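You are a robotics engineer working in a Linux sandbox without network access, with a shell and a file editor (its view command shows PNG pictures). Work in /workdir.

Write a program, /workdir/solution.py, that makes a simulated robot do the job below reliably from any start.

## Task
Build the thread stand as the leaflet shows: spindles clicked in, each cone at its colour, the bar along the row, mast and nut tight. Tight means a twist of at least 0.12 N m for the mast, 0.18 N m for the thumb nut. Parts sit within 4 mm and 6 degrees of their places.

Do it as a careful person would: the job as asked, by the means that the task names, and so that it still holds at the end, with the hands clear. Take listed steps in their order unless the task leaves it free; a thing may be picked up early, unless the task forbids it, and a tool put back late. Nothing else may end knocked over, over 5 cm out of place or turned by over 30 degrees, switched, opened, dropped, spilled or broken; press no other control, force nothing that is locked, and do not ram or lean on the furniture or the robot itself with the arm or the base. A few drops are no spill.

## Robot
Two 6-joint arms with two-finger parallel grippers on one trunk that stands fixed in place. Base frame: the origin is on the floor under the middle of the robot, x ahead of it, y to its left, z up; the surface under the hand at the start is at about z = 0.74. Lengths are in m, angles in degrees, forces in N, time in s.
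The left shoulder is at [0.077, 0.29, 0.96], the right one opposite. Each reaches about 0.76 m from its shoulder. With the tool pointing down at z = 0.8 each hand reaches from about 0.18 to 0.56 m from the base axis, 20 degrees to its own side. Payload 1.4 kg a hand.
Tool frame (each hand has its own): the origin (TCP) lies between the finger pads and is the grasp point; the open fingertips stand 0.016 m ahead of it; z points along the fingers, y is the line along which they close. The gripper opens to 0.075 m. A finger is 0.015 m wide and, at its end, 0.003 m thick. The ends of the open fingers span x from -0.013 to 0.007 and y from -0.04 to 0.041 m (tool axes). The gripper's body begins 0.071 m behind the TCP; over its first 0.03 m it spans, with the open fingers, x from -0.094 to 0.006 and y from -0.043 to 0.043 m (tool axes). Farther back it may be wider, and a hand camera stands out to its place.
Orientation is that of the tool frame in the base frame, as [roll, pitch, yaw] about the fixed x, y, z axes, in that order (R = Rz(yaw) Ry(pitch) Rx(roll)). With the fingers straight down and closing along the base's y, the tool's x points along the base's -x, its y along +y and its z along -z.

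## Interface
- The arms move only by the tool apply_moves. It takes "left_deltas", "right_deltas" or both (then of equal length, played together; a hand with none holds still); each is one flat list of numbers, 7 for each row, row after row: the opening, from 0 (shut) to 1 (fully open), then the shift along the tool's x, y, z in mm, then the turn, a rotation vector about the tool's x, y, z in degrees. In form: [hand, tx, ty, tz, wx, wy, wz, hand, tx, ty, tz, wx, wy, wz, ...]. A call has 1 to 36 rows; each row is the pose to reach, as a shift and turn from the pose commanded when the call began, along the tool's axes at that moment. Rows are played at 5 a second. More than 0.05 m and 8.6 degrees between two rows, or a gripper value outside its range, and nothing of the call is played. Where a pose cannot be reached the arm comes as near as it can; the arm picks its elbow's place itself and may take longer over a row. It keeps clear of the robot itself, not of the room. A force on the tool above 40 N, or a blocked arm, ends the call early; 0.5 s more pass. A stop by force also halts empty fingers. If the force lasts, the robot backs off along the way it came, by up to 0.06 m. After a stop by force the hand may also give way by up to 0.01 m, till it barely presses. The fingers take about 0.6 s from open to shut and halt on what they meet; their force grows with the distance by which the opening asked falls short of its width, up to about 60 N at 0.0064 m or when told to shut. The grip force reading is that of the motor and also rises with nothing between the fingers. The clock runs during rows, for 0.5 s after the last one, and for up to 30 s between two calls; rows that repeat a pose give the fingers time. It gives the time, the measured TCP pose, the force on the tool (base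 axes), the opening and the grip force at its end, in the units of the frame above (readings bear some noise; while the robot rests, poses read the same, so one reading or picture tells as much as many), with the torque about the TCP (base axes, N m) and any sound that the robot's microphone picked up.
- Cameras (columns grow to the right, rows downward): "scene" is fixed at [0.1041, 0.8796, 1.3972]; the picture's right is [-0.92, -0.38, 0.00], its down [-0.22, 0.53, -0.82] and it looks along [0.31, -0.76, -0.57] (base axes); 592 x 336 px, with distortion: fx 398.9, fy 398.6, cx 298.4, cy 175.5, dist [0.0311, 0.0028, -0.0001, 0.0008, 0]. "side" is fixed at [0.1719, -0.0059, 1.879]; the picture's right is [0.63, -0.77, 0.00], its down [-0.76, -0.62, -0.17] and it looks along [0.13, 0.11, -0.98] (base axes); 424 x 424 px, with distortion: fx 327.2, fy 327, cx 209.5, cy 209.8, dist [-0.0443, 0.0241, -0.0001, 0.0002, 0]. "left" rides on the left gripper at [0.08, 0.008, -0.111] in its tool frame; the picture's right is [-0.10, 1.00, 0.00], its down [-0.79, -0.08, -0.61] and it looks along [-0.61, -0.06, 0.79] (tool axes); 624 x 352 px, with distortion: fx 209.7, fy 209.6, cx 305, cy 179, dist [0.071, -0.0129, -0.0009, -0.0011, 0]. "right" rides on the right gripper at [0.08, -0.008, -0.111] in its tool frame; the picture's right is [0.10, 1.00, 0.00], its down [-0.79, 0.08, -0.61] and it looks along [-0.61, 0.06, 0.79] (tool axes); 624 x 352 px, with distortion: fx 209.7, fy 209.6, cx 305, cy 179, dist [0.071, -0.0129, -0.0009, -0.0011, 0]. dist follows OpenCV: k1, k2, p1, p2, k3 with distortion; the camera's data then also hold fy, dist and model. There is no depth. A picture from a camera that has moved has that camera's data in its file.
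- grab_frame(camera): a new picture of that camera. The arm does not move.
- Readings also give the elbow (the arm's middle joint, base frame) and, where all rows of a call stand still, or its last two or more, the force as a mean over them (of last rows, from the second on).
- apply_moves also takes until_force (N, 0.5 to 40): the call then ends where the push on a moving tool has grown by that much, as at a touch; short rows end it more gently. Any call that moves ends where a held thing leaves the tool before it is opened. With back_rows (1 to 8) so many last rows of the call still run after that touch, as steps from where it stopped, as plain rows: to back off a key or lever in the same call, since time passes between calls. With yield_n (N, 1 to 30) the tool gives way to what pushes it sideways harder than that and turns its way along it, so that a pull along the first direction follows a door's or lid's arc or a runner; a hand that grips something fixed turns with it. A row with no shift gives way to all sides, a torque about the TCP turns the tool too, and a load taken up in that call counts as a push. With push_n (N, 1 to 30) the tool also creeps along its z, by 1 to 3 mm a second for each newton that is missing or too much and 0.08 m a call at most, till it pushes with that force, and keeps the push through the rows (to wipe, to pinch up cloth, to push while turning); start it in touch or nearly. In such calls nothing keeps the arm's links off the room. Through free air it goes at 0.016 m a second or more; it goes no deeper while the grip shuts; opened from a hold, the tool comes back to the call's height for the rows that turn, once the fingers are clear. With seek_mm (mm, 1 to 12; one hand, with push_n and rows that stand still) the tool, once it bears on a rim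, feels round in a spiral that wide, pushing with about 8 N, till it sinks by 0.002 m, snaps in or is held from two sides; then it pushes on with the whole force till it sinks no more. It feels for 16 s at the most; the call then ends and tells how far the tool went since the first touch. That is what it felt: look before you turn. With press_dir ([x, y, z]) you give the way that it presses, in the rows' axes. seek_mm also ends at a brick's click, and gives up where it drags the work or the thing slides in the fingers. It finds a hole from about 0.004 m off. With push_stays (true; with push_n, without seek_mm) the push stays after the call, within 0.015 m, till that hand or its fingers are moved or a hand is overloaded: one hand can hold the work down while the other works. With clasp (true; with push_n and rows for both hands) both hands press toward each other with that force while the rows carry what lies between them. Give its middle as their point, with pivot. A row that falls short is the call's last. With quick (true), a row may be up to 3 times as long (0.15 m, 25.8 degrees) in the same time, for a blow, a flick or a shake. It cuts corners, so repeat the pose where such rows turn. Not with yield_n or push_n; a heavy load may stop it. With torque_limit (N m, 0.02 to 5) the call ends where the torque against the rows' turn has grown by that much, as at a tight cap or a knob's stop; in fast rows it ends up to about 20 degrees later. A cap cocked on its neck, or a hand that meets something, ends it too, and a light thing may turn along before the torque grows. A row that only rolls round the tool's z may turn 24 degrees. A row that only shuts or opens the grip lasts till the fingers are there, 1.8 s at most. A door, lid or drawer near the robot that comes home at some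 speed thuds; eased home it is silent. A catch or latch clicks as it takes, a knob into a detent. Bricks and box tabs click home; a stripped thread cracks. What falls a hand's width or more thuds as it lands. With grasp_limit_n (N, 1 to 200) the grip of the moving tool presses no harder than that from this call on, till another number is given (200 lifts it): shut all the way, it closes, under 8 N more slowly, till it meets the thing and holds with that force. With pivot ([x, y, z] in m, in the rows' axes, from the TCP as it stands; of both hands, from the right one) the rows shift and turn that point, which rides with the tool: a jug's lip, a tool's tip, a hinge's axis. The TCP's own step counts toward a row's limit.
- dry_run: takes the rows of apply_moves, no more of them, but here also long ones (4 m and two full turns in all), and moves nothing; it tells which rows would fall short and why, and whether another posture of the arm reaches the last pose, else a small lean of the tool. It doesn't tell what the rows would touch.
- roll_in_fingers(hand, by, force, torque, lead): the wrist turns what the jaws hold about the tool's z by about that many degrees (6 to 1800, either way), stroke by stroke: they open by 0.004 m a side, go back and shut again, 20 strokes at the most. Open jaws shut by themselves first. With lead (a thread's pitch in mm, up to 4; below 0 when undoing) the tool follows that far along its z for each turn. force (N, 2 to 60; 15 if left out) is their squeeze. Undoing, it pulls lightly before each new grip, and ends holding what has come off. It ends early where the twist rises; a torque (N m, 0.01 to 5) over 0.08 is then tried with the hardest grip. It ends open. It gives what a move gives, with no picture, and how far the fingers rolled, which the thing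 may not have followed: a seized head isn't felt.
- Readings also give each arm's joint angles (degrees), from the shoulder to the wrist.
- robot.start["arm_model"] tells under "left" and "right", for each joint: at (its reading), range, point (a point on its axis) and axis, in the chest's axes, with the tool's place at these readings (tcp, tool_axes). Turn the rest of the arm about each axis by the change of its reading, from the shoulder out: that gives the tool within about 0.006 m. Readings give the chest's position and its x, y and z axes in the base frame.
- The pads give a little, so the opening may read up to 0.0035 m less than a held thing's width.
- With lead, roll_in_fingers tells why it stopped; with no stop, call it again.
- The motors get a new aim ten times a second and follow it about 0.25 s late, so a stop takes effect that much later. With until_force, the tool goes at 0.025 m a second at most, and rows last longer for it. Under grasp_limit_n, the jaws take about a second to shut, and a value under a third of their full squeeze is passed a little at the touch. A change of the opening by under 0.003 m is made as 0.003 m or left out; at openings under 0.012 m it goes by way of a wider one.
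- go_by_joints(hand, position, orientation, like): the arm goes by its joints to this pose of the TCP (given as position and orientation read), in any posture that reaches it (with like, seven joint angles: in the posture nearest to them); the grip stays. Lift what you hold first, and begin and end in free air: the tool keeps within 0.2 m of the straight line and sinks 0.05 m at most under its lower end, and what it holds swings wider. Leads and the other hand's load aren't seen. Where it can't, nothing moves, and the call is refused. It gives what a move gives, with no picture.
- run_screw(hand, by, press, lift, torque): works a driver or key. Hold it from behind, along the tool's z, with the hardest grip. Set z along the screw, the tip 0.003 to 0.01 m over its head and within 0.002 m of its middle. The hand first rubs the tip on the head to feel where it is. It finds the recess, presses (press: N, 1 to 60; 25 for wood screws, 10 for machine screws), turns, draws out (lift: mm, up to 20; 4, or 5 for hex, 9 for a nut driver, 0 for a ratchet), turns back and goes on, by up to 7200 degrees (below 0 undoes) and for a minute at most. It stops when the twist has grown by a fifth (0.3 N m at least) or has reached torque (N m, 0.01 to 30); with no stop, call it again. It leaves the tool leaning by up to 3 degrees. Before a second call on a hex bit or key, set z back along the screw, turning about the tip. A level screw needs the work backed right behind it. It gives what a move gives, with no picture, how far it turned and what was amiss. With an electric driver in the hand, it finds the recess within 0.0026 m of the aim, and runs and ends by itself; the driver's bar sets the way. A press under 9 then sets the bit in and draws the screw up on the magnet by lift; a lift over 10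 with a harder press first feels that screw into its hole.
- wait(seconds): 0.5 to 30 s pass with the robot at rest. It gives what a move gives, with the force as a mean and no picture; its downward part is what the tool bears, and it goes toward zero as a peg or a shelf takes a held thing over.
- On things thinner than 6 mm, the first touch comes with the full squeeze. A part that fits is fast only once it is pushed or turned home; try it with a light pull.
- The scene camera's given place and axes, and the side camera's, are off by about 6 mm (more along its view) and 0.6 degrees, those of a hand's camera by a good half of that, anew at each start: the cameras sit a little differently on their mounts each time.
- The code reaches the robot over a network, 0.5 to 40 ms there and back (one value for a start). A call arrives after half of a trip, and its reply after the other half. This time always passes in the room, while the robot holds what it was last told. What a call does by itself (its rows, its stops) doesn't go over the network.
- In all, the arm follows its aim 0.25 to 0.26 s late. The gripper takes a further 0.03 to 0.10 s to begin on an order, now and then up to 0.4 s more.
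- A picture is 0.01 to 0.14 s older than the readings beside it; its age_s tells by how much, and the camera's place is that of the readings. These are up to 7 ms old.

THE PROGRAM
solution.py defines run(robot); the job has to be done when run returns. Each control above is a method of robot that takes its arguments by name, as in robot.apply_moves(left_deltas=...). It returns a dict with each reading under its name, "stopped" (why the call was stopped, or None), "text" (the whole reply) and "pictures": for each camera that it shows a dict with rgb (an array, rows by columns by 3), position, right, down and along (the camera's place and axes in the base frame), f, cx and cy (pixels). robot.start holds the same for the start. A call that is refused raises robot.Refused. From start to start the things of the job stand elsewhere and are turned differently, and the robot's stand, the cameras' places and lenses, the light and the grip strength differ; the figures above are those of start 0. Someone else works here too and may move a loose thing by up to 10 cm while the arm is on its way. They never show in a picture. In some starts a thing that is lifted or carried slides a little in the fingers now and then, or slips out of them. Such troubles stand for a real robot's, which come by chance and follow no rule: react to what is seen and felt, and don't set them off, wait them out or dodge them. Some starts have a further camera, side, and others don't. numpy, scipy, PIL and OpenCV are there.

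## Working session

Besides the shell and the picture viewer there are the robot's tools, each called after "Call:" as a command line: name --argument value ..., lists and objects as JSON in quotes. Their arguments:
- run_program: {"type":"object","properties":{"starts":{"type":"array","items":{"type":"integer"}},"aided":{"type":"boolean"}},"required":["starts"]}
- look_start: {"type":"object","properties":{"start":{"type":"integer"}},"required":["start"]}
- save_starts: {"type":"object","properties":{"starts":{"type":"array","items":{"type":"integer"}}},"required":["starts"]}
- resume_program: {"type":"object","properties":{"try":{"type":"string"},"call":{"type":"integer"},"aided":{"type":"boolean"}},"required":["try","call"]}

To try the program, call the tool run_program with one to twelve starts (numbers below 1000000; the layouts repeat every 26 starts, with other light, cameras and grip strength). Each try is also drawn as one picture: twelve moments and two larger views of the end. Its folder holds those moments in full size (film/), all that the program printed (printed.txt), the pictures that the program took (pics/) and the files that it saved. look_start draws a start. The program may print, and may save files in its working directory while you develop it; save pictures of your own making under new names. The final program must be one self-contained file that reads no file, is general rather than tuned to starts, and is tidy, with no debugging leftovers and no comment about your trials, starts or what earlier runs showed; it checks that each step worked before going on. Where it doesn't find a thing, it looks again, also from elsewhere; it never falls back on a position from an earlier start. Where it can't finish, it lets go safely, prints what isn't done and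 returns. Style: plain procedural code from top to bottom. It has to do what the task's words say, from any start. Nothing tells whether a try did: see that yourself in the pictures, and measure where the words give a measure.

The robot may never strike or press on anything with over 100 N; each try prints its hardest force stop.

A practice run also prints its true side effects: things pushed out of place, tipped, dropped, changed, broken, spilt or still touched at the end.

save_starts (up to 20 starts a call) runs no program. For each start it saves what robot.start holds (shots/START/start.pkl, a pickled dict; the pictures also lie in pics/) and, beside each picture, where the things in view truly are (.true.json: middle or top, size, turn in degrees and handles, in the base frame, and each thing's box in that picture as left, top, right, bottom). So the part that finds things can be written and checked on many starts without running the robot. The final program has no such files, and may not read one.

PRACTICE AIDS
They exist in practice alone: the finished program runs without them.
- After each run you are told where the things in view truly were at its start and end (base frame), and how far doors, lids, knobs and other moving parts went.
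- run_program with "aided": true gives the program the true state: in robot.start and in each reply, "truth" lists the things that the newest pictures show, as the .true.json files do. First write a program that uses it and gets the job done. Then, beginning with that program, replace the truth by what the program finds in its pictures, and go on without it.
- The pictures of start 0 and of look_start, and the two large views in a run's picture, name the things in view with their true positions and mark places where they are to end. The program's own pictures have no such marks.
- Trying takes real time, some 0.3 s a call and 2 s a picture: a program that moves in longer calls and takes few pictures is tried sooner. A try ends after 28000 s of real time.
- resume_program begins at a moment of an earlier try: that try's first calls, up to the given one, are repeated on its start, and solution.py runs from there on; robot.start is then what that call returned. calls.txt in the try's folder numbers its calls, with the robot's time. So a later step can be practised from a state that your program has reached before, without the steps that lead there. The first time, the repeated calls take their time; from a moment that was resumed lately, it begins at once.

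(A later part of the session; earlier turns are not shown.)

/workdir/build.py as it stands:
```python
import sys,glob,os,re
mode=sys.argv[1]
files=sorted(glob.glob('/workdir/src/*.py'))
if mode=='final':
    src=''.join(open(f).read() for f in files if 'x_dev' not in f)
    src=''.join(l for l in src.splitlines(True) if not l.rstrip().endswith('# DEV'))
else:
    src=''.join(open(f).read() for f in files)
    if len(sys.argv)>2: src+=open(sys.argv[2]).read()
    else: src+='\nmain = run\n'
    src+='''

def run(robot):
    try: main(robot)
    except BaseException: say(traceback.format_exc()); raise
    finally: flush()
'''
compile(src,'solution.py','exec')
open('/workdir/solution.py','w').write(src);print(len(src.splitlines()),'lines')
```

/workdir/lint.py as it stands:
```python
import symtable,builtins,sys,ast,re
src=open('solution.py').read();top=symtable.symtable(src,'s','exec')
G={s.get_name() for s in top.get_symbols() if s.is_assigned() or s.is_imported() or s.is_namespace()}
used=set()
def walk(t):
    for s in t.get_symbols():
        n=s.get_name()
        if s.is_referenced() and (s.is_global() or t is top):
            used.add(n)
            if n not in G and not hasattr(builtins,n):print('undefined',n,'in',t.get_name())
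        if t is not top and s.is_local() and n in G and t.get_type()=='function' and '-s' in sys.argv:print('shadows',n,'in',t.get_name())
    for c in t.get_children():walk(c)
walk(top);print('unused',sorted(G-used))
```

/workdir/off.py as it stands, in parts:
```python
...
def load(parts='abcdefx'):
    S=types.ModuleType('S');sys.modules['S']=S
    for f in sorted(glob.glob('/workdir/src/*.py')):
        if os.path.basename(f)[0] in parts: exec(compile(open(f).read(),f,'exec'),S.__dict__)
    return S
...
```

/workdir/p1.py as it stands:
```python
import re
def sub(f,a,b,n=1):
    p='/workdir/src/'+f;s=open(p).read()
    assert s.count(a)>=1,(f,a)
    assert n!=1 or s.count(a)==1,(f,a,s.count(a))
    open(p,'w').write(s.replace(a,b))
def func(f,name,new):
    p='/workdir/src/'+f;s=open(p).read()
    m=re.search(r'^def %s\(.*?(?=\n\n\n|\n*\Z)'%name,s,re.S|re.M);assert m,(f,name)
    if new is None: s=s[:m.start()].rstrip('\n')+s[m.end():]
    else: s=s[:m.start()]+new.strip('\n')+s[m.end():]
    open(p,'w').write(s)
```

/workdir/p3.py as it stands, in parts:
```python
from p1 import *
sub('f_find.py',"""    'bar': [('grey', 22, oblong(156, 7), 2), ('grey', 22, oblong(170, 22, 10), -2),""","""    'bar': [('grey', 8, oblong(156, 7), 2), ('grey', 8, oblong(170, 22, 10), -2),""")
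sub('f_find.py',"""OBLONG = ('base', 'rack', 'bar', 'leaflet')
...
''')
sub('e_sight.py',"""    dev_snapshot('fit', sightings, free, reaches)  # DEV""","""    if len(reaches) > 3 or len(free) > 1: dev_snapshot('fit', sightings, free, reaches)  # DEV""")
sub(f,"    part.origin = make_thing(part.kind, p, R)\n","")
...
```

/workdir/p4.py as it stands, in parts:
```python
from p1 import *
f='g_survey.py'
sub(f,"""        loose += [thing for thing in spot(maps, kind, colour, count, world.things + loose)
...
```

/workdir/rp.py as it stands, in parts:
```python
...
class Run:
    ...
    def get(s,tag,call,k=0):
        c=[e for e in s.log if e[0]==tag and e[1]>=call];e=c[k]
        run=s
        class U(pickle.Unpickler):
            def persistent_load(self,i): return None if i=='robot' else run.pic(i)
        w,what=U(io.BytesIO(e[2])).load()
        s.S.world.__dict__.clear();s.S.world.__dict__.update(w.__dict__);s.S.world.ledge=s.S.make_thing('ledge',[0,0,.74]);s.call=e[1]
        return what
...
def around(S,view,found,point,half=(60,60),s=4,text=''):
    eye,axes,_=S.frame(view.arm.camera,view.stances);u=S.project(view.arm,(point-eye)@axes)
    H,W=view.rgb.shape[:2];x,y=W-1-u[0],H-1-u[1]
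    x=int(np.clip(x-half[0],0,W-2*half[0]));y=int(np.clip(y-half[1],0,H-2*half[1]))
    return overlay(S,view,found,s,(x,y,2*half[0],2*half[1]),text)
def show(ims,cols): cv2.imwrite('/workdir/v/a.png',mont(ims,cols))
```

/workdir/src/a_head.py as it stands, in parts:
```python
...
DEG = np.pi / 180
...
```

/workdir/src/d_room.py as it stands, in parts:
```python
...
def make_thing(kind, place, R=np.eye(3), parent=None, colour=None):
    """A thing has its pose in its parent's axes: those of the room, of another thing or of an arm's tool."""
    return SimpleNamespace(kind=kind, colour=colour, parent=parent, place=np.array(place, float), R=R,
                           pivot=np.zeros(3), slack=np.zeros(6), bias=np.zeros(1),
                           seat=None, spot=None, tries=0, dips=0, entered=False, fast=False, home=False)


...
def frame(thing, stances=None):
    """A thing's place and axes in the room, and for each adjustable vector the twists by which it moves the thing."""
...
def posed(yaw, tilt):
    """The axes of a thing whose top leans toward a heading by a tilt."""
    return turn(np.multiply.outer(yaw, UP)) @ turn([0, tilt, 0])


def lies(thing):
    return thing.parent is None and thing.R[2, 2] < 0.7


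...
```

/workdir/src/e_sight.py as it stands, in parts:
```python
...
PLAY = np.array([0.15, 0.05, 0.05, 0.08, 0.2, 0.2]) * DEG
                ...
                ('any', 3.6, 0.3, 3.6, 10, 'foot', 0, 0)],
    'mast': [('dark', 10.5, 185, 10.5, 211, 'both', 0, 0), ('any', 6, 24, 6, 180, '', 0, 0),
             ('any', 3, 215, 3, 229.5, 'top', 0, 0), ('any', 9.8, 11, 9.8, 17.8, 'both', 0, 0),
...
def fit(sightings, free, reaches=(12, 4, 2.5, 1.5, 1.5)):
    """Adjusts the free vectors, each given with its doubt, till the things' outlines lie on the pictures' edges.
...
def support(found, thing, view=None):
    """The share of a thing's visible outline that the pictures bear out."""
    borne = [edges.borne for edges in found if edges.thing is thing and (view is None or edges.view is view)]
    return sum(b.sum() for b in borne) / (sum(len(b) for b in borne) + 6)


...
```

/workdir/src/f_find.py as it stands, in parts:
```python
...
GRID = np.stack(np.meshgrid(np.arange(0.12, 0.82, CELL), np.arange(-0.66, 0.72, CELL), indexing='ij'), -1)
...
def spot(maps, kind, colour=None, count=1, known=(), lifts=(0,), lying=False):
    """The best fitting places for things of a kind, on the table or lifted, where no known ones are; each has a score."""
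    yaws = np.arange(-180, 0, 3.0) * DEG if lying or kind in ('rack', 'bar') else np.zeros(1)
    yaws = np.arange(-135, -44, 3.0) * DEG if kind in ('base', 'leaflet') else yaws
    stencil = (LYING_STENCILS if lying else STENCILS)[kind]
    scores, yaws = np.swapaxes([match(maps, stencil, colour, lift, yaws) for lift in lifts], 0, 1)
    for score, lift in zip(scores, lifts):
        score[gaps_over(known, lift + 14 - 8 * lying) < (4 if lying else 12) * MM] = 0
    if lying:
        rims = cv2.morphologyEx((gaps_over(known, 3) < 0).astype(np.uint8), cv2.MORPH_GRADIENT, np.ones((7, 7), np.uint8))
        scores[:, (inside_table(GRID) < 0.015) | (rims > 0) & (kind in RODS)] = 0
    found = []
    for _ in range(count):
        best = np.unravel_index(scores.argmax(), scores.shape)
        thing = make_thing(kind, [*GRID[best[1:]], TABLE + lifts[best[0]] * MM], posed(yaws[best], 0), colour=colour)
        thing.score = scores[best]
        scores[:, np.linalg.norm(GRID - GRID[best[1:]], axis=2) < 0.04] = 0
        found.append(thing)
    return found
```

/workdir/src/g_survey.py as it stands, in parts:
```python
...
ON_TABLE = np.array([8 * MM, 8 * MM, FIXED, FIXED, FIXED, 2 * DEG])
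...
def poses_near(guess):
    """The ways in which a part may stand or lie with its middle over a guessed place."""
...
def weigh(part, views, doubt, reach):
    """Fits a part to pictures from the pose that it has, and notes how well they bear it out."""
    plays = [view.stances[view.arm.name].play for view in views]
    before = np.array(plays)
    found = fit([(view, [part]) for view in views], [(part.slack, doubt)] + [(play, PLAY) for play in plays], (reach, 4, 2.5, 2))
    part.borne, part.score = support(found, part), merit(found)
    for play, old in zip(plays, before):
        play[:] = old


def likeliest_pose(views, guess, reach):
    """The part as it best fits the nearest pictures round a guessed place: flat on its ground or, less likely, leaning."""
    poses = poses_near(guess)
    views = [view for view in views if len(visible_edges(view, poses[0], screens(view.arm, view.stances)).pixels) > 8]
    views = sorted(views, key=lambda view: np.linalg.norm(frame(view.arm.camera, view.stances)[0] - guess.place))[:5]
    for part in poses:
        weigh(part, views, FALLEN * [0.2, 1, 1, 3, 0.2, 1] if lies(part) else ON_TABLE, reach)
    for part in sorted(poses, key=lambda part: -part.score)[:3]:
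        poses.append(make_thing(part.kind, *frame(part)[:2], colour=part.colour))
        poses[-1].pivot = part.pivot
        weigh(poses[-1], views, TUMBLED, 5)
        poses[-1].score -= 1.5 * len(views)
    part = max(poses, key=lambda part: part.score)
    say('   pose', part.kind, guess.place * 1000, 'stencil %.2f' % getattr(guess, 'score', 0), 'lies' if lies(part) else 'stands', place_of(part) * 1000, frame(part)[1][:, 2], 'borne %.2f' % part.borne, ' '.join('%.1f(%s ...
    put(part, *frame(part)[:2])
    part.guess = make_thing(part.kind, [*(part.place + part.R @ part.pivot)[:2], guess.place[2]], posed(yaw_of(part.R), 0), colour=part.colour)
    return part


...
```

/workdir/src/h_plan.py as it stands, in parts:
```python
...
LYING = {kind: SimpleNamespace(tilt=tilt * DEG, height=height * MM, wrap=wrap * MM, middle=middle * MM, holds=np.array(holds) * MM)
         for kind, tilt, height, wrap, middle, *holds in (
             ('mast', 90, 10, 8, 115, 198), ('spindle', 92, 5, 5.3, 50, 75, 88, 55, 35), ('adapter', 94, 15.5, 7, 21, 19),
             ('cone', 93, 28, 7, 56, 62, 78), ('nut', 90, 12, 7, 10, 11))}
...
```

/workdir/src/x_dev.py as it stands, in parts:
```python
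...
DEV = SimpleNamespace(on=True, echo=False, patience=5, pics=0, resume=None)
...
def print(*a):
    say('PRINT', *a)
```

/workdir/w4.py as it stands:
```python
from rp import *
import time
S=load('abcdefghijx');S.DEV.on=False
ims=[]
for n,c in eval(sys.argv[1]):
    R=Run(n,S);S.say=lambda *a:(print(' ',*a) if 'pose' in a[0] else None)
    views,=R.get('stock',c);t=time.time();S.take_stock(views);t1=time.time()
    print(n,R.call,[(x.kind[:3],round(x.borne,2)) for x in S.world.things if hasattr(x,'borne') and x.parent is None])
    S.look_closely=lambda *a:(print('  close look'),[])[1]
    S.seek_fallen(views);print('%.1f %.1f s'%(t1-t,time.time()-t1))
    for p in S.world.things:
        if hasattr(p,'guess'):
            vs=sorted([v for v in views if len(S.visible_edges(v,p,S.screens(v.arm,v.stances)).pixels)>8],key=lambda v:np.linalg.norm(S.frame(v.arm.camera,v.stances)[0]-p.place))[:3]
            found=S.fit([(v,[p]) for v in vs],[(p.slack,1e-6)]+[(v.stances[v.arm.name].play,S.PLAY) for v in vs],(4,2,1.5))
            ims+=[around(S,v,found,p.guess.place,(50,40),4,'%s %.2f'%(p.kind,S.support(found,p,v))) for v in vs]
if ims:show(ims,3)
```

View /workdir/v/a.png

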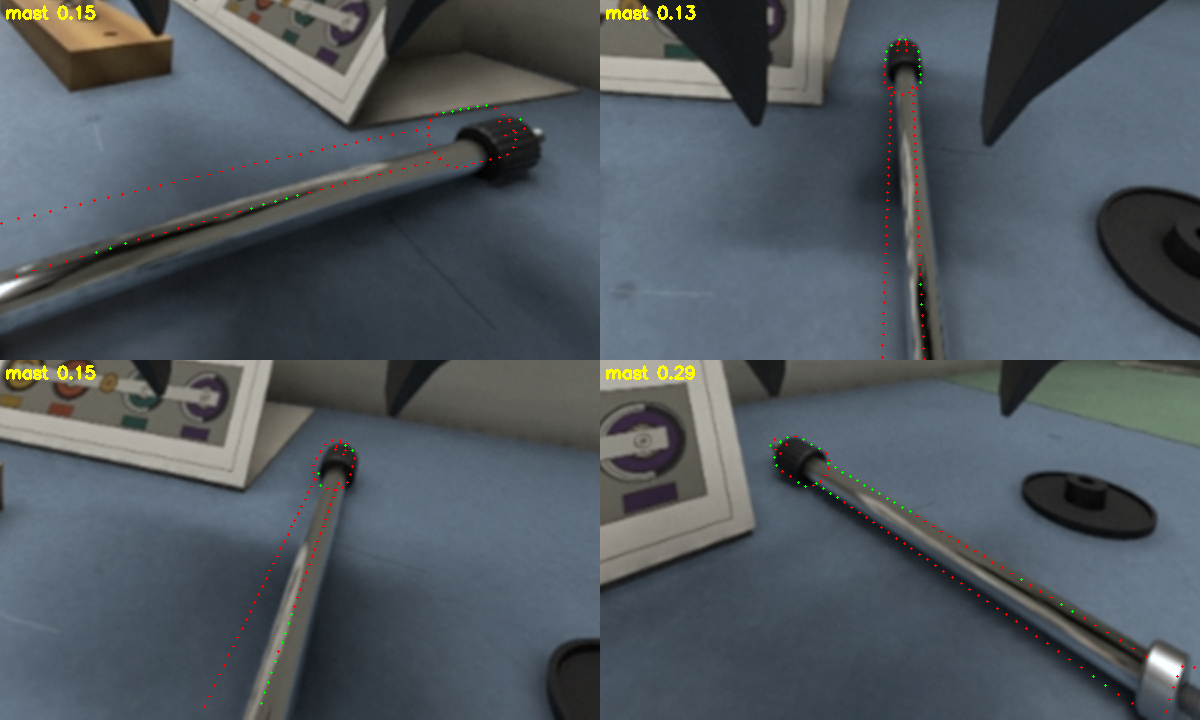

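```bash
cd /workdir; export OMP_NUM_THREADS=1 OPENBLAS_NUM_THREADS=1; cat > w7.py <<'EOF'
from rp import *
S=load('abcdefghijx');S.DEV.on=False
R=Run(sys.argv[1],S);c=int(sys.argv[2])
sightings,free,reaches=R.get('fit',c,0)
p=sightings[0][1][0];views=[v for v,_ in sightings]
S.say=lambda *a:None
ims=[]
for v in views:
  best=None
  for dy in (-0.02,-0.01,0,0.01):
   for yaw in (-2,2,6,10):
    g=S.make_thing(p.kind,np.array(eval(sys.argv[3]))+[0,dy,0],S.posed(yaw*S.DEG,0),colour=p.colour)
    q=S.poses_near(g)[1]
    S.weigh(q,[v],S.FALLEN*[0.2,1,1,3,0.2,1],10)
    if best is None or q.score>best.score:best=q
  P,Rr,_=S.frame(best);print(v.call,v.arm.name,P*1000,Rr[:,2],best.score,best.borne)
  found=S.fit([(v,[best])],[(best.slack,S.FALLEN*[0.2,1,1,3,0.2,1])],(2,2))
  ims.append(around(S,v,found,g.place,(150,90),2,'%d %.2f'%(v.call,S.support(found,best,v))))
show(ims[:4],2)
EOF
python3 w7.py 047_start13 119 "(0.632,-0.335,0.74)"
```

```text
111 right [ 514.61 -356.17  750.21] [ 1.    0.05 -0.01] -1.4820282754735132 0.3920973346151489
115 right [ 515.42 -349.64  750.17] [ 1.    0.05 -0.  ] 2.4382425730145174 0.44372742607418
113 right [ 510.02 -353.16  750.49] [ 1.    0.06 -0.01] 3.25682776061377 0.47262919218175936
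117 right [ 514.99 -346.63  751.1 ] [ 1.    0.04 -0.02] 10.071027495774292 0.6865641068474486
96 right [ 517.28 -350.13  750.52] [ 1.    0.06 -0.01] 10.461579134293933 0.6329930130935584
```

View /workdir/v/a.png

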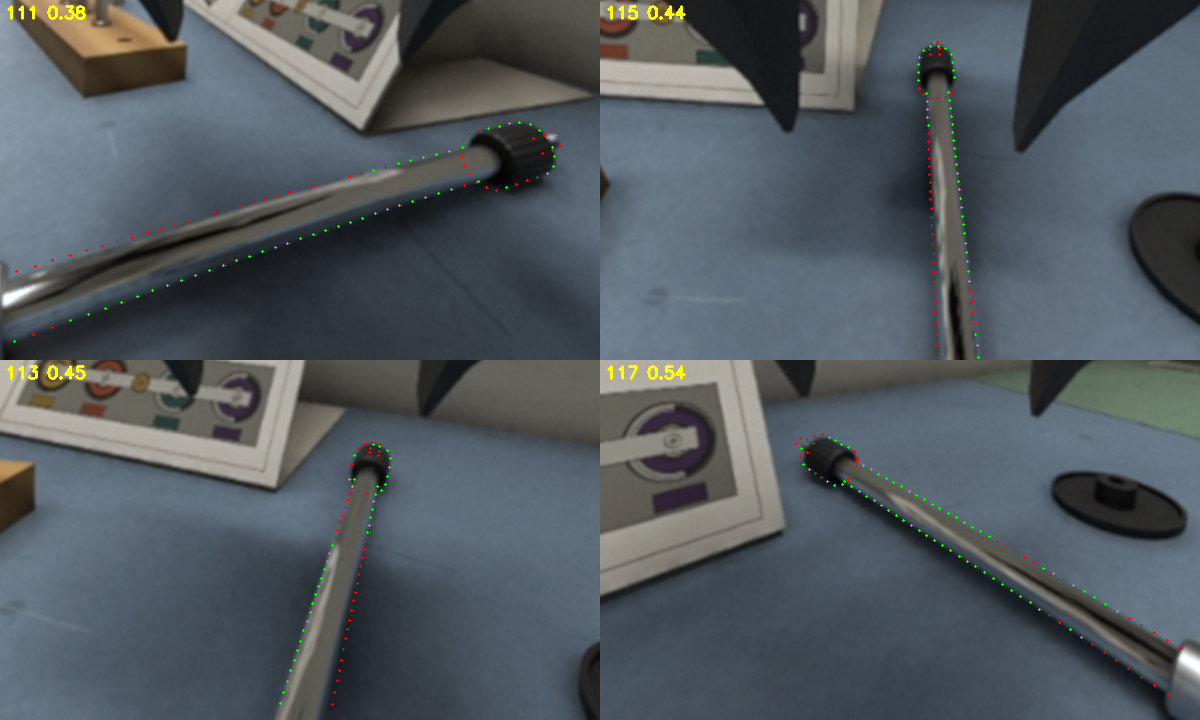

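```bash
cd /workdir; export OMP_NUM_THREADS=1 OPENBLAS_NUM_THREADS=1; sed -i 's/^ims=\[\]$/ims=[];S.ROUNDS["mast"][1]=("any",float(sys.argv[4]),24,float(sys.argv[4]),180,"",0,0)/' w7.py; for r in 5 5.4; do for c in 119 176 246; do echo r=$r c=$c; python3 w7.py 047_start13 $c "(0.632,-0.335,0.74)" $r | sort -n | cut -c1-90; done; done
```

```text
r=5 c=119
96 right [ 517.   -351.47  750.52] [ 1.    0.06 -0.01] 9.151528870348413 0.601322824989135
111 right [ 518.97 -368.46  751.14] [ 0.99  0.12 -0.01] -2.081831880995993 0.2838268297457
113 right [ 508.69 -351.82  750.46] [ 1.    0.05 -0.01] 6.196809153733909 0.67446812032352
115 right [ 517.64 -350.69  750.84] [ 1.    0.06 -0.01] 6.236048900398897 0.59369987817539
117 right [ 520.61 -343.26  753.35] [ 1.    0.01 -0.04] 5.635040909913531 0.50595638854296
r=5 c=176
164 right [ 521.75 -349.35  750.89] [ 1.    0.05 -0.01] 12.167733818278776 0.7063214521874
168 right [ 517.41 -368.2   750.93] [ 0.99  0.11 -0.01] 0.42417407825733056 0.332412464504
170 right [ 509.41 -350.27  750.47] [ 1.    0.05 -0.01] 6.229123719216544 0.65771920896238
172 right [ 517.58 -351.23  750.59] [ 1.    0.06 -0.01] 5.019598345214147 0.57362979089525
174 right [ 514.56 -344.04  752.05] [ 1.    0.03 -0.02] 6.785043076073631 0.53838437104427
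r=5 c=246
232 right [ 514.1  -346.37  750.35] [ 1.    0.04 -0.  ] 3.413235525355216 0.50333564442352
238 right [ 518.93 -359.33  751.35] [ 1.    0.08 -0.02] 3.4845305952823424 0.5177993339851
240 right [ 504.87 -351.36  750.19] [ 1.    0.04 -0.  ] 6.577901834945079 0.70369839272167
242 right [ 516.26 -354.84  749.92] [1.   0.06 0.  ] 1.2526984496707452 0.5011254884302616
244 right [ 518.67 -344.34  752.46] [ 1.    0.02 -0.03] 8.001151041780421 0.56627533970344
r=5.4 c=119
96 right [ 517.22 -350.84  750.53] [ 1.    0.06 -0.01] 10.612119255418126 0.63955791374688
111 right [ 520.22 -358.77  752.21] [ 1.    0.08 -0.02] 5.324527593719285 0.60901510682781
113 right [ 509.29 -351.74  750.32] [ 1.    0.05 -0.01] 4.8622866257809205 0.5790656961737
115 right [ 517.46 -349.59  750.88] [ 1.    0.05 -0.01] 6.301926526225672 0.59434179694585
117 right [ 520.7  -343.81  753.35] [ 1.    0.01 -0.04] 13.325053731847753 0.7368291355095
r=5.4 c=176
164 right [ 521.26 -347.81  751.1 ] [ 1.    0.06 -0.01] 13.37048298685314 0.73662904638146
168 right [ 517.45 -358.13  751.  ] [ 1.    0.05 -0.01] 3.157281595725141 0.58644095819108
170 right [ 509.68 -350.6   750.35] [ 1.    0.05 -0.01] 4.709168651901582 0.57448357432371
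172 right [ 517.38 -350.52  750.57] [ 1.    0.06 -0.01] 3.9460828290744074 0.5347480436688
174 right [ 517.9  -345.26  752.52] [ 1.    0.03 -0.03] 12.819632624675592 0.7548326137176
r=5.4 c=246
232 right [ 514.1  -346.62  750.35] [ 1.    0.04 -0.  ] 3.361507844304045 0.50047939848424
238 right [ 518.75 -358.57  751.7 ] [ 1.    0.07 -0.02] 5.792709739491501 0.60457003370406
240 right [ 507.05 -351.25  750.12] [ 1.    0.05 -0.  ] 4.9125657936906935 0.5786737448271
242 right [ 516.47 -355.42  749.84] [1.   0.07 0.  ] 1.9350063491369163 0.5170992849388532
244 right [ 517.58 -344.87  752.4 ] [ 1.    0.03 -0.03] 12.090655799760267 0.7466562915536
```

```bash
cd /workdir; export OMP_NUM_THREADS=1 OPENBLAS_NUM_THREADS=1; cat > e_tmp.py <<'EOF'
from p1 import *
sub('e_sight.py',"('any', 6, 24, 6, 180, '', 0, 0)","('any', 5.5, 24, 5.5, 180, '', 0, 0)")
sub('g_survey.py',"[(play, PLAY) for play in plays], (reach, 4, 2.5, 2))","[(play, 3 * PLAY + 0.2 * DEG) for play in plays], (reach, 5, 3, 2))")
sub('g_survey.py',"FALLEN * [0.2, 1, 1, 3, 0.2, 1] if lies(part) else ON_TABLE, reach)","FALLEN * [0.7, 1, 1, 3, 0.2, 1] if lies(part) else ON_TABLE, reach)")
EOF
python3 e_tmp.py; python3 build.py dev
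for c in 119 176 246; do python3 w6.py 047_start13 $c "(0.632,-0.340,0.74)" 2; done; python3 w6.py 047_start13 127 "(0.579,-0.084,0.762)" 102;python3 w6.py 047_start13 256 "(0.522,-0.096,0.762)" -74; python3 w4.py "[('047_start13',109),('047_start13',166),('047_start11',100),('047_start23',100),('046_start19',300)]" 2>&1 | cut -c1-200
```

```text
2262 lines
     pose mast [ 632. -340.  740.] stencil 0.00 lies [ 521.66 -350.79  747.2 ] [ 1.    0.06 -0.01] borne 0.53 15.7(L3) 13.4(L3) 12.7(L2) 4.1(L-177)
     pose mast [ 632. -340.  740.] stencil 0.00 lies [ 521.2  -349.05  749.48] [ 1.    0.05 -0.02] borne 0.49 12.6(L3) 9.7(L3) 9.6(L2) 3.3(L-178)
     pose mast [ 632. -340.  740.] stencil 0.00 lies [ 532.01 -346.64  747.84] [ 1.    0.03 -0.  ] borne 0.49 14.8(L2) 4.0(L2) -0.9(L3) -1.3(L2)
     pose mast [579. -84. 762.] stencil 0.00 lies [551.36  24.15 769.68] [ 0.24 -0.97 -0.01] borne 0.29 -18.9(L-76) -19.6(L102) -21.4(L102) -22.7(L101)
     pose mast [522. -96. 762.] stencil 0.00 lies [ 553.52 -207.44  773.85] [-0.28  0.96  0.  ] borne 0.27 -53.3(L106) -54.9(L106) -55.5(L-75) -57.1(L105)
047_start13 109 [('rac', np.float64(0.96)), ('bar', np.float64(0.95)), ('con', np.float64(0.92)), ('con', np.float64(0.93)), ('con', np.float64(0.41)), ('con', np.float64(0.71)), ('dis', np.float64(0.
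     pose mast [ 627. -333.  740.] stencil 0.61 lies [ 527.77 -350.78  745.4 ] [ 1.    0.06 -0.01] borne 0.70 40.7(L3) 36.1(L3) 30.9(L2) 30.7(L3)
     pose mast [522. -99. 762.] stencil 0.61 lies [491.4   18.75 770.02] [ 0.27 -0.96 -0.  ] borne 0.44 3.4(L-75) 2.1(L105) -3.8(L-75) -5.4(L-76)
     pose mast [510. -54. 762.] stencil 0.55 lies [ 537.65 -169.92  772.6 ] [-0.24  0.97 -0.  ] borne 0.46 -6.3(L104) -9.8(L104) -10.2(L-75) -11.3(L101)
     pose mast [579. -84. 762.] stencil 0.54 lies [ 608.75 -196.52  768.43] [-0.22  0.98  0.01] borne 0.45 1.3(L103) 1.2(L104) 0.2(L104) -0.6(L102)
     pose mast [ 669. -330.  740.] stencil 0.53 lies [ 546.28 -340.84  754.92] [ 1.    0.04 -0.08] borne 0.46 3.2(L2) -4.3(L4) -6.7(L-175) -7.0(L4)
     pose mast [339. -42. 762.] stencil 0.53 lies [ 335.27 -169.14  772.58] [ 0.06  1.   -0.  ] borne 0.44 2.2(L87) -6.8(L88) -9.7(L-93) -11.0(L86)
     pose mast [336. -87. 762.] stencil 0.51 lies [ 335.07 -191.75  760.99] [0.05 1.   0.04] borne 0.39 -10.7(L87) -11.7(L-91) -12.8(L87) -12.9(L-93)
     pose mast [ 585. -333.  740.] stencil 0.51 lies [ 718.74 -330.38  745.03] [-0.99 -0.1   0.02] borne 0.46 0.4(L-174) -0.2(L-176) -4.2(L-174) -5.8(L-175)
  close look
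  close look
     pose mast [ 642.57 -344.1   740.  ] stencil 0.00 lies [ 525.84 -351.51  749.3 ] [ 1.    0.06 -0.01] borne 0.71 49.9(L3) 49.8(L3) 41.3(L3) 34.6(L3)
7.8 13.7 s
047_start13 166 [('rac', np.float64(0.96)), ('bar', np.float64(0.96)), ('con', np.float64(0.93)), ('con', np.float64(0.93)), ('con', np.float64(0.4)), ('con', np.float64(0.71)), ('dis', np.float64(0.9
     pose mast [ 627. -333.  740.] stencil 0.66 lies [ 519.65 -348.65  751.44] [ 1.    0.05 -0.02] borne 0.73 36.7(L3) 25.4(L1) 23.1(L-179) 21.6(L2)
     pose mast [ 669. -330.  740.] stencil 0.54 lies [ 568.09 -345.51  749.99] [ 0.99  0.09 -0.06] borne 0.44 1.2(L5) -0.1(L6) -1.2(L6) -3.7(L5)
     pose mast [576. -78. 762.] stencil 0.53 lies [ 605.89 -194.74  768.61] [-0.21  0.98  0.01] borne 0.51 6.6(L102) 2.0(L102) 0.3(L-77) -0.4(L-74)
     pose mast [ 585. -333.  740.] stencil 0.52 lies [ 709.81 -331.52  749.02] [-1.   -0.05  0.02] borne 0.52 1.3(L-177) 0.3(L-176) 0.2(L-177) -0.6(L-175)
     pose mast [291.  36. 762.] stencil 0.51 lies [312.37 139.57 771.79] [-0.2  -0.98  0.01] borne 0.28 -14.7(L-102) -15.8(L-101) -16.7(L77) -19.9(L74)
     pose mast [522. -99. 762.] stencil 0.50 lies [488.9   20.55 770.12] [ 0.27 -0.96 -0.  ] borne 0.43 1.0(L-74) -2.3(L-77) -4.4(L-80) -6.7(L-76)
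     pose mast [660.   9. 740.] stencil 0.49 lies [ 667.66 -106.31  748.79] [-0.02  1.    0.  ] borne 0.37 -4.5(L91) -4.6(L-89) -7.3(L-89) -7.8(L-86)
     pose mast [ 660. -174.  762.] stencil 0.49 lies [644.25 -63.83 771.94] [ 0.16 -0.99 -0.01] borne 0.38 -3.0(L-81) -5.7(L-81) -6.8(L96) -7.2(L-80)
  close look
  close look
     pose mast [ 634.48 -342.93  740.  ] stencil 0.00 lies [ 524.29 -351.53  750.31] [ 1.    0.05 -0.01] borne 0.77 54.0(L3) 52.4(L3) 51.6(L3) 45.2(L3)
7.2 13.9 s
047_start11 103 [('rac', np.float64(0.96)), ('bar', np.float64(0.98)), ('con', np.float64(0.88)), ('con', np.float64(0.89)), ('con', np.float64(0.46)), ('con', np.float64(0.55)), ('dis', np.float64(0.
     pose mast [ 471. -141.  753.] stencil 0.69 lies [ 465.09 -248.66  764.41] [ 0.03  1.   -0.  ] borne 0.49 -0.6(L89) -2.2(L-92) -4.3(L-93) -4.5(L-92)
     pose mast [468. -99. 762.] stencil 0.58 lies [469.36   3.85 772.  ] [-0.02 -1.    0.01] borne 0.51 3.0(L-91) 2.7(L87) 2.5(L-92) -2.1(L-92)
     pose mast [ 633. -129.  762.] stencil 0.52 lies [632.56 -23.4  771.44] [ 0.08 -1.   -0.02] borne 0.39 -1.0(L-85) -1.3(L93) -3.1(L94) -3.9(L-89)
     pose mast [324.  21. 753.] stencil 0.51 lies [331.69 146.52 762.27] [-0.03 -1.    0.  ] borne 0.37 -9.8(L-92) -10.0(L-93) -10.5(L88) -12.1(L88)
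     pose mast [648.  45. 740.] stencil 0.50 lies [656.61 159.66 750.55] [-0.07 -1.   -0.01] borne 0.41 -1.9(L-94) -4.2(L-95) -4.9(L85) -6.5(L82)
     pose mast [321. -21. 762.] stencil 0.49 lies [328.31 107.35 771.09] [-0.04 -1.   -0.  ] borne 0.39 -5.7(L-92) -10.0(L-92) -10.2(L87) -10.3(L-92)
     pose mast [639. -87. 753.] stencil 0.49 lies [ 638.62 -218.62  762.26] [-0.01  1.    0.  ] borne 0.39 0.1(L90) -6.9(L83) -7.2(L-87) -7.5(L91)
     pose mast [ 465. -183.  762.] stencil 0.49 lies [ 455.43 -285.48  772.68] [ 0.06  1.   -0.01] borne 0.36 -12.2(L86) -12.4(L86) -13.6(L86) -13.8(L-91)
  close look
  close look
     pose mast [ 466.54 -111.12  762.  ] stencil 0.00 lies [ 459.89 -249.59  771.03] [0.03 1.   0.01] borne 0.53 8.1(L88) 5.6(L-91) 2.2(L-92) -0.7(L-92)
6.9 13.7 s
047_start23 103 [('rac', np.float64(0.97)), ('bar', np.float64(0.93)), ('con', np.float64(0.9)), ('con', np.float64(0.9)), ('con', np.float64(0.69)), ('con', np.float64(0.71)), ('dis', np.float64(0.97
     pose mast [510. -27. 753.] stencil 0.73 lies [523.99  85.55 762.14] [-0.12 -0.99  0.  ] borne 0.50 5.2(L-97) 1.3(L83) 1.2(L-99) 0.6(L-97)
     pose mast [504. -69. 753.] stencil 0.62 lies [516.75  42.6  764.64] [-0.13 -0.99  0.  ] borne 0.59 5.6(L-98) 1.0(L-97) 0.8(L-97) 0.3(L-96)
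     pose mast [354.  87. 753.] stencil 0.59 lies [364.57 217.55 749.57] [-0.03 -1.    0.05] borne 0.42 -6.5(L-92) -8.4(L-90) -11.0(L-91) -11.5(L89)
     pose mast [354. 129. 753.] stencil 0.55 lies [355.22 233.49 762.4 ] [ 0.02 -1.    0.  ] borne 0.41 -0.8(L-89) -4.1(L90) -7.9(L88) -8.1(L-90)
     pose mast [516.  18. 753.] stencil 0.55 lies [ 497.31 -108.41  763.73] [0.13 0.99 0.  ] borne 0.51 -6.8(L82) -10.5(L83) -10.6(L83) -11.0(L83)
     pose mast [567. -33. 762.] stencil 0.53 lies [ 546.1  -160.91  772.5 ] [ 0.14  0.99 -0.  ] borne 0.48 1.7(L82) -0.8(L82) -2.3(L79) -4.1(L79)
     pose mast [351.  42. 762.] stencil 0.53 lies [354.54 145.64 773.15] [-0.01 -1.   -0.01] borne 0.42 0.8(L-91) -0.4(L89) -1.4(L91) -2.4(L-90)
     pose mast [669. -42. 762.] stencil 0.51 lies [657.49  86.   769.99] [ 0.09 -1.    0.  ] borne 0.51 4.0(L-85) 0.3(L96) -0.0(L-83) -3.5(L82)
  close look
  close look
     pose mast [501.63 -71.4  753.  ] stencil 0.00 lies [517.28  61.71 764.93] [-0.11 -0.99 -0.  ] borne 0.55 8.2(L-96) 5.9(L84) -0.6(L83) -0.7(L83)
     pose adapter [183. 231. 753.] stencil 0.65 lies [157.4  228.94 770.47] [ 1.    0.01 -0.07] borne 0.32 -1.3(L1) -2.3(L15) -4.1(L178) -4.7(L-13)
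     pose adapter [663. 255. 762.] stencil 0.64 lies [657.71 225.58 778.08] [-0.11  0.99 -0.07] borne 0.38 0.4(L97) -1.0(L-172) -1.7(L-84) -2.2(L-84)
     pose adapter [180. 300. 740.] stencil 0.62 lies [151.08 296.67 757.15] [ 0.99  0.15 -0.07] borne 0.29 -3.7(L7) -3.9(L0) -4.6(L5) -5.4(L-85)
     pose adapter [636. 342. 740.] stencil 0.82 stands [626.26 334.59 740.  ] [-0. -0.  1.] borne 0.74 16.4(S-147) 5.7(L-165) 4.0(L17) 2.9(L-146)
     pose adapter [600. 318. 762.] stencil 0.81 stands [608.31 324.17 748.21] [-0.01  0.    1.  ] borne 0.82 25.9(S-153) 21.9(S-153) 7.4(L-155) 6.6(L26)
     pose adapter [636. 183. 762.] stencil 0.80 lies [615.32 183.85 778.84] [ 0.98 -0.19 -0.07] borne 0.39 2.6(L-10) 2.2(L-85) 1.3(L-76) 0.3(L95)
  close look
  close look
     pose adapter [635.9  179.95 762.  ] stencil 0.00 lies [675.08 187.5  781.97] [-0.94 -0.34 -0.07] borne 0.48 8.0(L-160) 7.4(L165) 6.7(L-9) 6.5(L-43)
7.2 29.8 s
046_start19 395 [('rac', np.float64(0.98)), ('bar', np.float64(0.91)), ('con', np.float64(0.9)), ('con', np.float64(0.87)), ('con', np.float64(0.55)), ('con', np.float64(0.77)), ('dis', np.float64(0.9
     pose spindle [483.   9. 762.] stencil 0.76 lies [486.55  73.97 769.19] [-0.05 -1.   -0.03] borne 0.30 -7.0(L-93) -8.7(L-100) -13.8(L-94) -14.2(L83)
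     pose spindle [480. -42. 762.] stencil 0.75 lies [478.09  -3.69 768.99] [-0.02 -1.   -0.04] borne 0.26 -13.8(L-91) -22.2(L-92) -22.9(L86) -22.9(L85)
     pose spindle [513. -18. 762.] stencil 0.67 lies [504.8  -52.1  768.13] [ 0.16  0.99 -0.04] borne 0.34 -3.1(L81) -4.6(L81) -5.1(L-95) -5.4(L-96)
     pose spindle [453. 291. 740.] stencil 0.66 lies [443.18 333.8  745.82] [ 0.31 -0.95 -0.03] borne 0.67 22.1(L-72) 16.7(L-72) 16.2(L105) 13.7(L-75)
     pose spindle [477. -84. 762.] stencil 0.66 lies [474.73 -49.56 768.84] [-0.01 -1.   -0.04] borne 0.34 -5.4(L-90) -8.9(L-92) -9.0(L86) -14.1(L86)
     pose spindle [240. -33. 740.] stencil 0.65 lies [238.17 -71.17 746.32] [-0.09  0.99 -0.03] borne 0.53 2.9(L96) 1.3(L93) 0.7(L-88) -0.1(L-94)
     pose spindle [519.  27. 762.] stencil 0.63 lies [517.    64.68 768.5 ] [-0.06 -1.   -0.03] borne 0.37 -2.0(L-93) -2.7(L84) -6.0(L-93) -6.3(L-94)
     pose spindle [204. 201. 740.] stencil 0.62 lies [190.66 246.99 746.76] [ 0.17 -0.98 -0.03] borne 0.53 4.9(L-81) 3.1(L-76) 2.0(L110) 1.0(L108)
  close look
  close look
     pose spindle [458.9  286.37 740.  ] stencil 0.00 lies [472.19 242.45 745.53] [-0.27  0.96 -0.03] borne 0.75 32.7(L106) 29.7(L106) 29.1(L106) 16.8(L105)
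8.1 12.6 s
```

```bash
cd /workdir; export OMP_NUM_THREADS=1 OPENBLAS_NUM_THREADS=1; cat > e_tmp.py <<'EOF'
from p1 import *
sub('f_find.py',"""        scores[:, np.linalg.norm(GRID - GRID[best[1:]], axis=2) < 0.04] = 0
""","""        taken = (LYING[kind].middle + 0.01, 0.03) if lying else (0.04, 0.04)
        scores[:, np.linalg.norm((GRID - thing.place[:2]) @ thing.R[:2, :2] / taken, axis=2) < 1] = 0
""")
EOF
python3 e_tmp.py; python3 build.py dev; python3 w4.py "[('047_start11',100),('047_start23',100)]" 2>&1 | grep -v adapter | cut -c1-170; python3 lint.py
```

```text
2263 lines
047_start11 103 [('rac', np.float64(0.96)), ('bar', np.float64(0.98)), ('con', np.float64(0.88)), ('con', np.float64(0.89)), ('con', np.float64(0.46)), ('con', np.float64
     pose mast [ 471. -141.  753.] stencil 0.69 lies [ 465.09 -248.66  764.41] [ 0.03  1.   -0.  ] borne 0.49 -0.6(L89) -2.2(L-92) -4.3(L-93) -4.5(L-92)
     pose mast [ 633. -129.  762.] stencil 0.52 lies [632.56 -23.4  771.44] [ 0.08 -1.   -0.02] borne 0.39 -1.0(L-85) -1.3(L93) -3.1(L94) -3.9(L-89)
     pose mast [324.  21. 753.] stencil 0.51 lies [331.69 146.52 762.27] [-0.03 -1.    0.  ] borne 0.37 -9.8(L-92) -10.0(L-93) -10.5(L88) -12.1(L88)
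     pose mast [648.  45. 740.] stencil 0.50 lies [656.61 159.66 750.55] [-0.07 -1.   -0.01] borne 0.41 -1.9(L-94) -4.2(L-95) -4.9(L85) -6.5(L82)
     pose mast [270. 585. 740.] stencil 0.48 lies [169.02 584.64 749.32] [ 1.    0.03 -0.01] borne 0.33 -7.5(L2) -8.0(L-180) -8.1(L-179) -9.8(L0)
     pose mast [ 528. -141.  762.] stencil 0.48 lies [ 529.44 -259.53  768.94] [0.03 1.   0.  ] borne 0.46 0.7(L88) 0.6(L88) -3.0(L-91) -6.8(L87)
     pose mast [708. 579. 740.] stencil 0.45 lies [811.15 577.91 749.89] [-1.    0.03 -0.  ] borne 0.43 3.1(L178) 2.2(L-3) -0.7(L178) -1.2(L179)
     pose mast [396. 585. 740.] stencil 0.45 lies [294.67 590.29 748.57] [ 1.   -0.01 -0.  ] borne 0.36 -7.7(L-1) -9.5(L-0) -10.4(L-0) -10.5(L-178)
  close look
  close look
     pose mast [696.19 581.15 740.  ] stencil 0.00 lies [812.59 582.42 750.15] [-1.    0.01 -0.02] borne 0.51 11.8(L180) 5.8(L-1) 4.0(L-1) 3.9(L179)
6.9 13.4 s
047_start23 103 [('rac', np.float64(0.97)), ('bar', np.float64(0.93)), ('con', np.float64(0.9)), ('con', np.float64(0.9)), ('con', np.float64(0.69)), ('con', np.float64(0
     pose mast [510. -27. 753.] stencil 0.73 lies [523.99  85.55 762.14] [-0.12 -0.99  0.  ] borne 0.50 5.2(L-97) 1.3(L83) 1.2(L-99) 0.6(L-97)
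     pose mast [354.  87. 753.] stencil 0.59 lies [364.57 217.55 749.57] [-0.03 -1.    0.05] borne 0.42 -6.5(L-92) -8.4(L-90) -11.0(L-91) -11.5(L89)
     pose mast [567. -33. 762.] stencil 0.53 lies [ 546.1  -160.91  772.5 ] [ 0.14  0.99 -0.  ] borne 0.48 1.7(L82) -0.8(L82) -2.3(L79) -4.1(L79)
     pose mast [669. -42. 762.] stencil 0.51 lies [657.49  86.   769.99] [ 0.09 -1.    0.  ] borne 0.51 4.0(L-85) 0.3(L96) -0.0(L-83) -3.5(L82)
     pose mast [ 636. -204.  740.] stencil 0.49 lies [ 530.43 -201.96  744.62] [ 1.   -0.09  0.01] borne 0.62 25.5(L-5) 22.2(L-7) 17.0(L175) 15.5(L-7)
     pose mast [315. 681. 740.] stencil 0.49 lies [443.35 683.93 749.01] [-1.  0.  0.] borne 0.39 -2.0(L180) -2.6(L-1) -2.8(L179) -5.3(L-0)
     pose mast [441. 681. 740.] stencil 0.47 lies [337.66 684.49 749.26] [ 1.    0.02 -0.01] borne 0.32 -10.3(L1) -12.6(L0) -13.2(L1) -13.9(L180)
     pose mast [654.  87. 747.] stencil 0.46 lies [655.11 187.54 756.62] [ 0.04 -1.    0.  ] borne 0.49 2.5(L-87) 2.1(L94) -2.3(L-79) -3.6(L93)
  close look
  close look
     pose mast [ 644.93 -212.54  740.  ] stencil 0.00 lies [ 532.79 -201.51  749.27] [ 1.   -0.09 -0.  ] borne 0.69 37.4(L-5) 37.0(L-5) 36.8(L-6) 34.8(L-5)
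  close look
  close look
7.4 29.7 s
unused ['finger', 'os']
```

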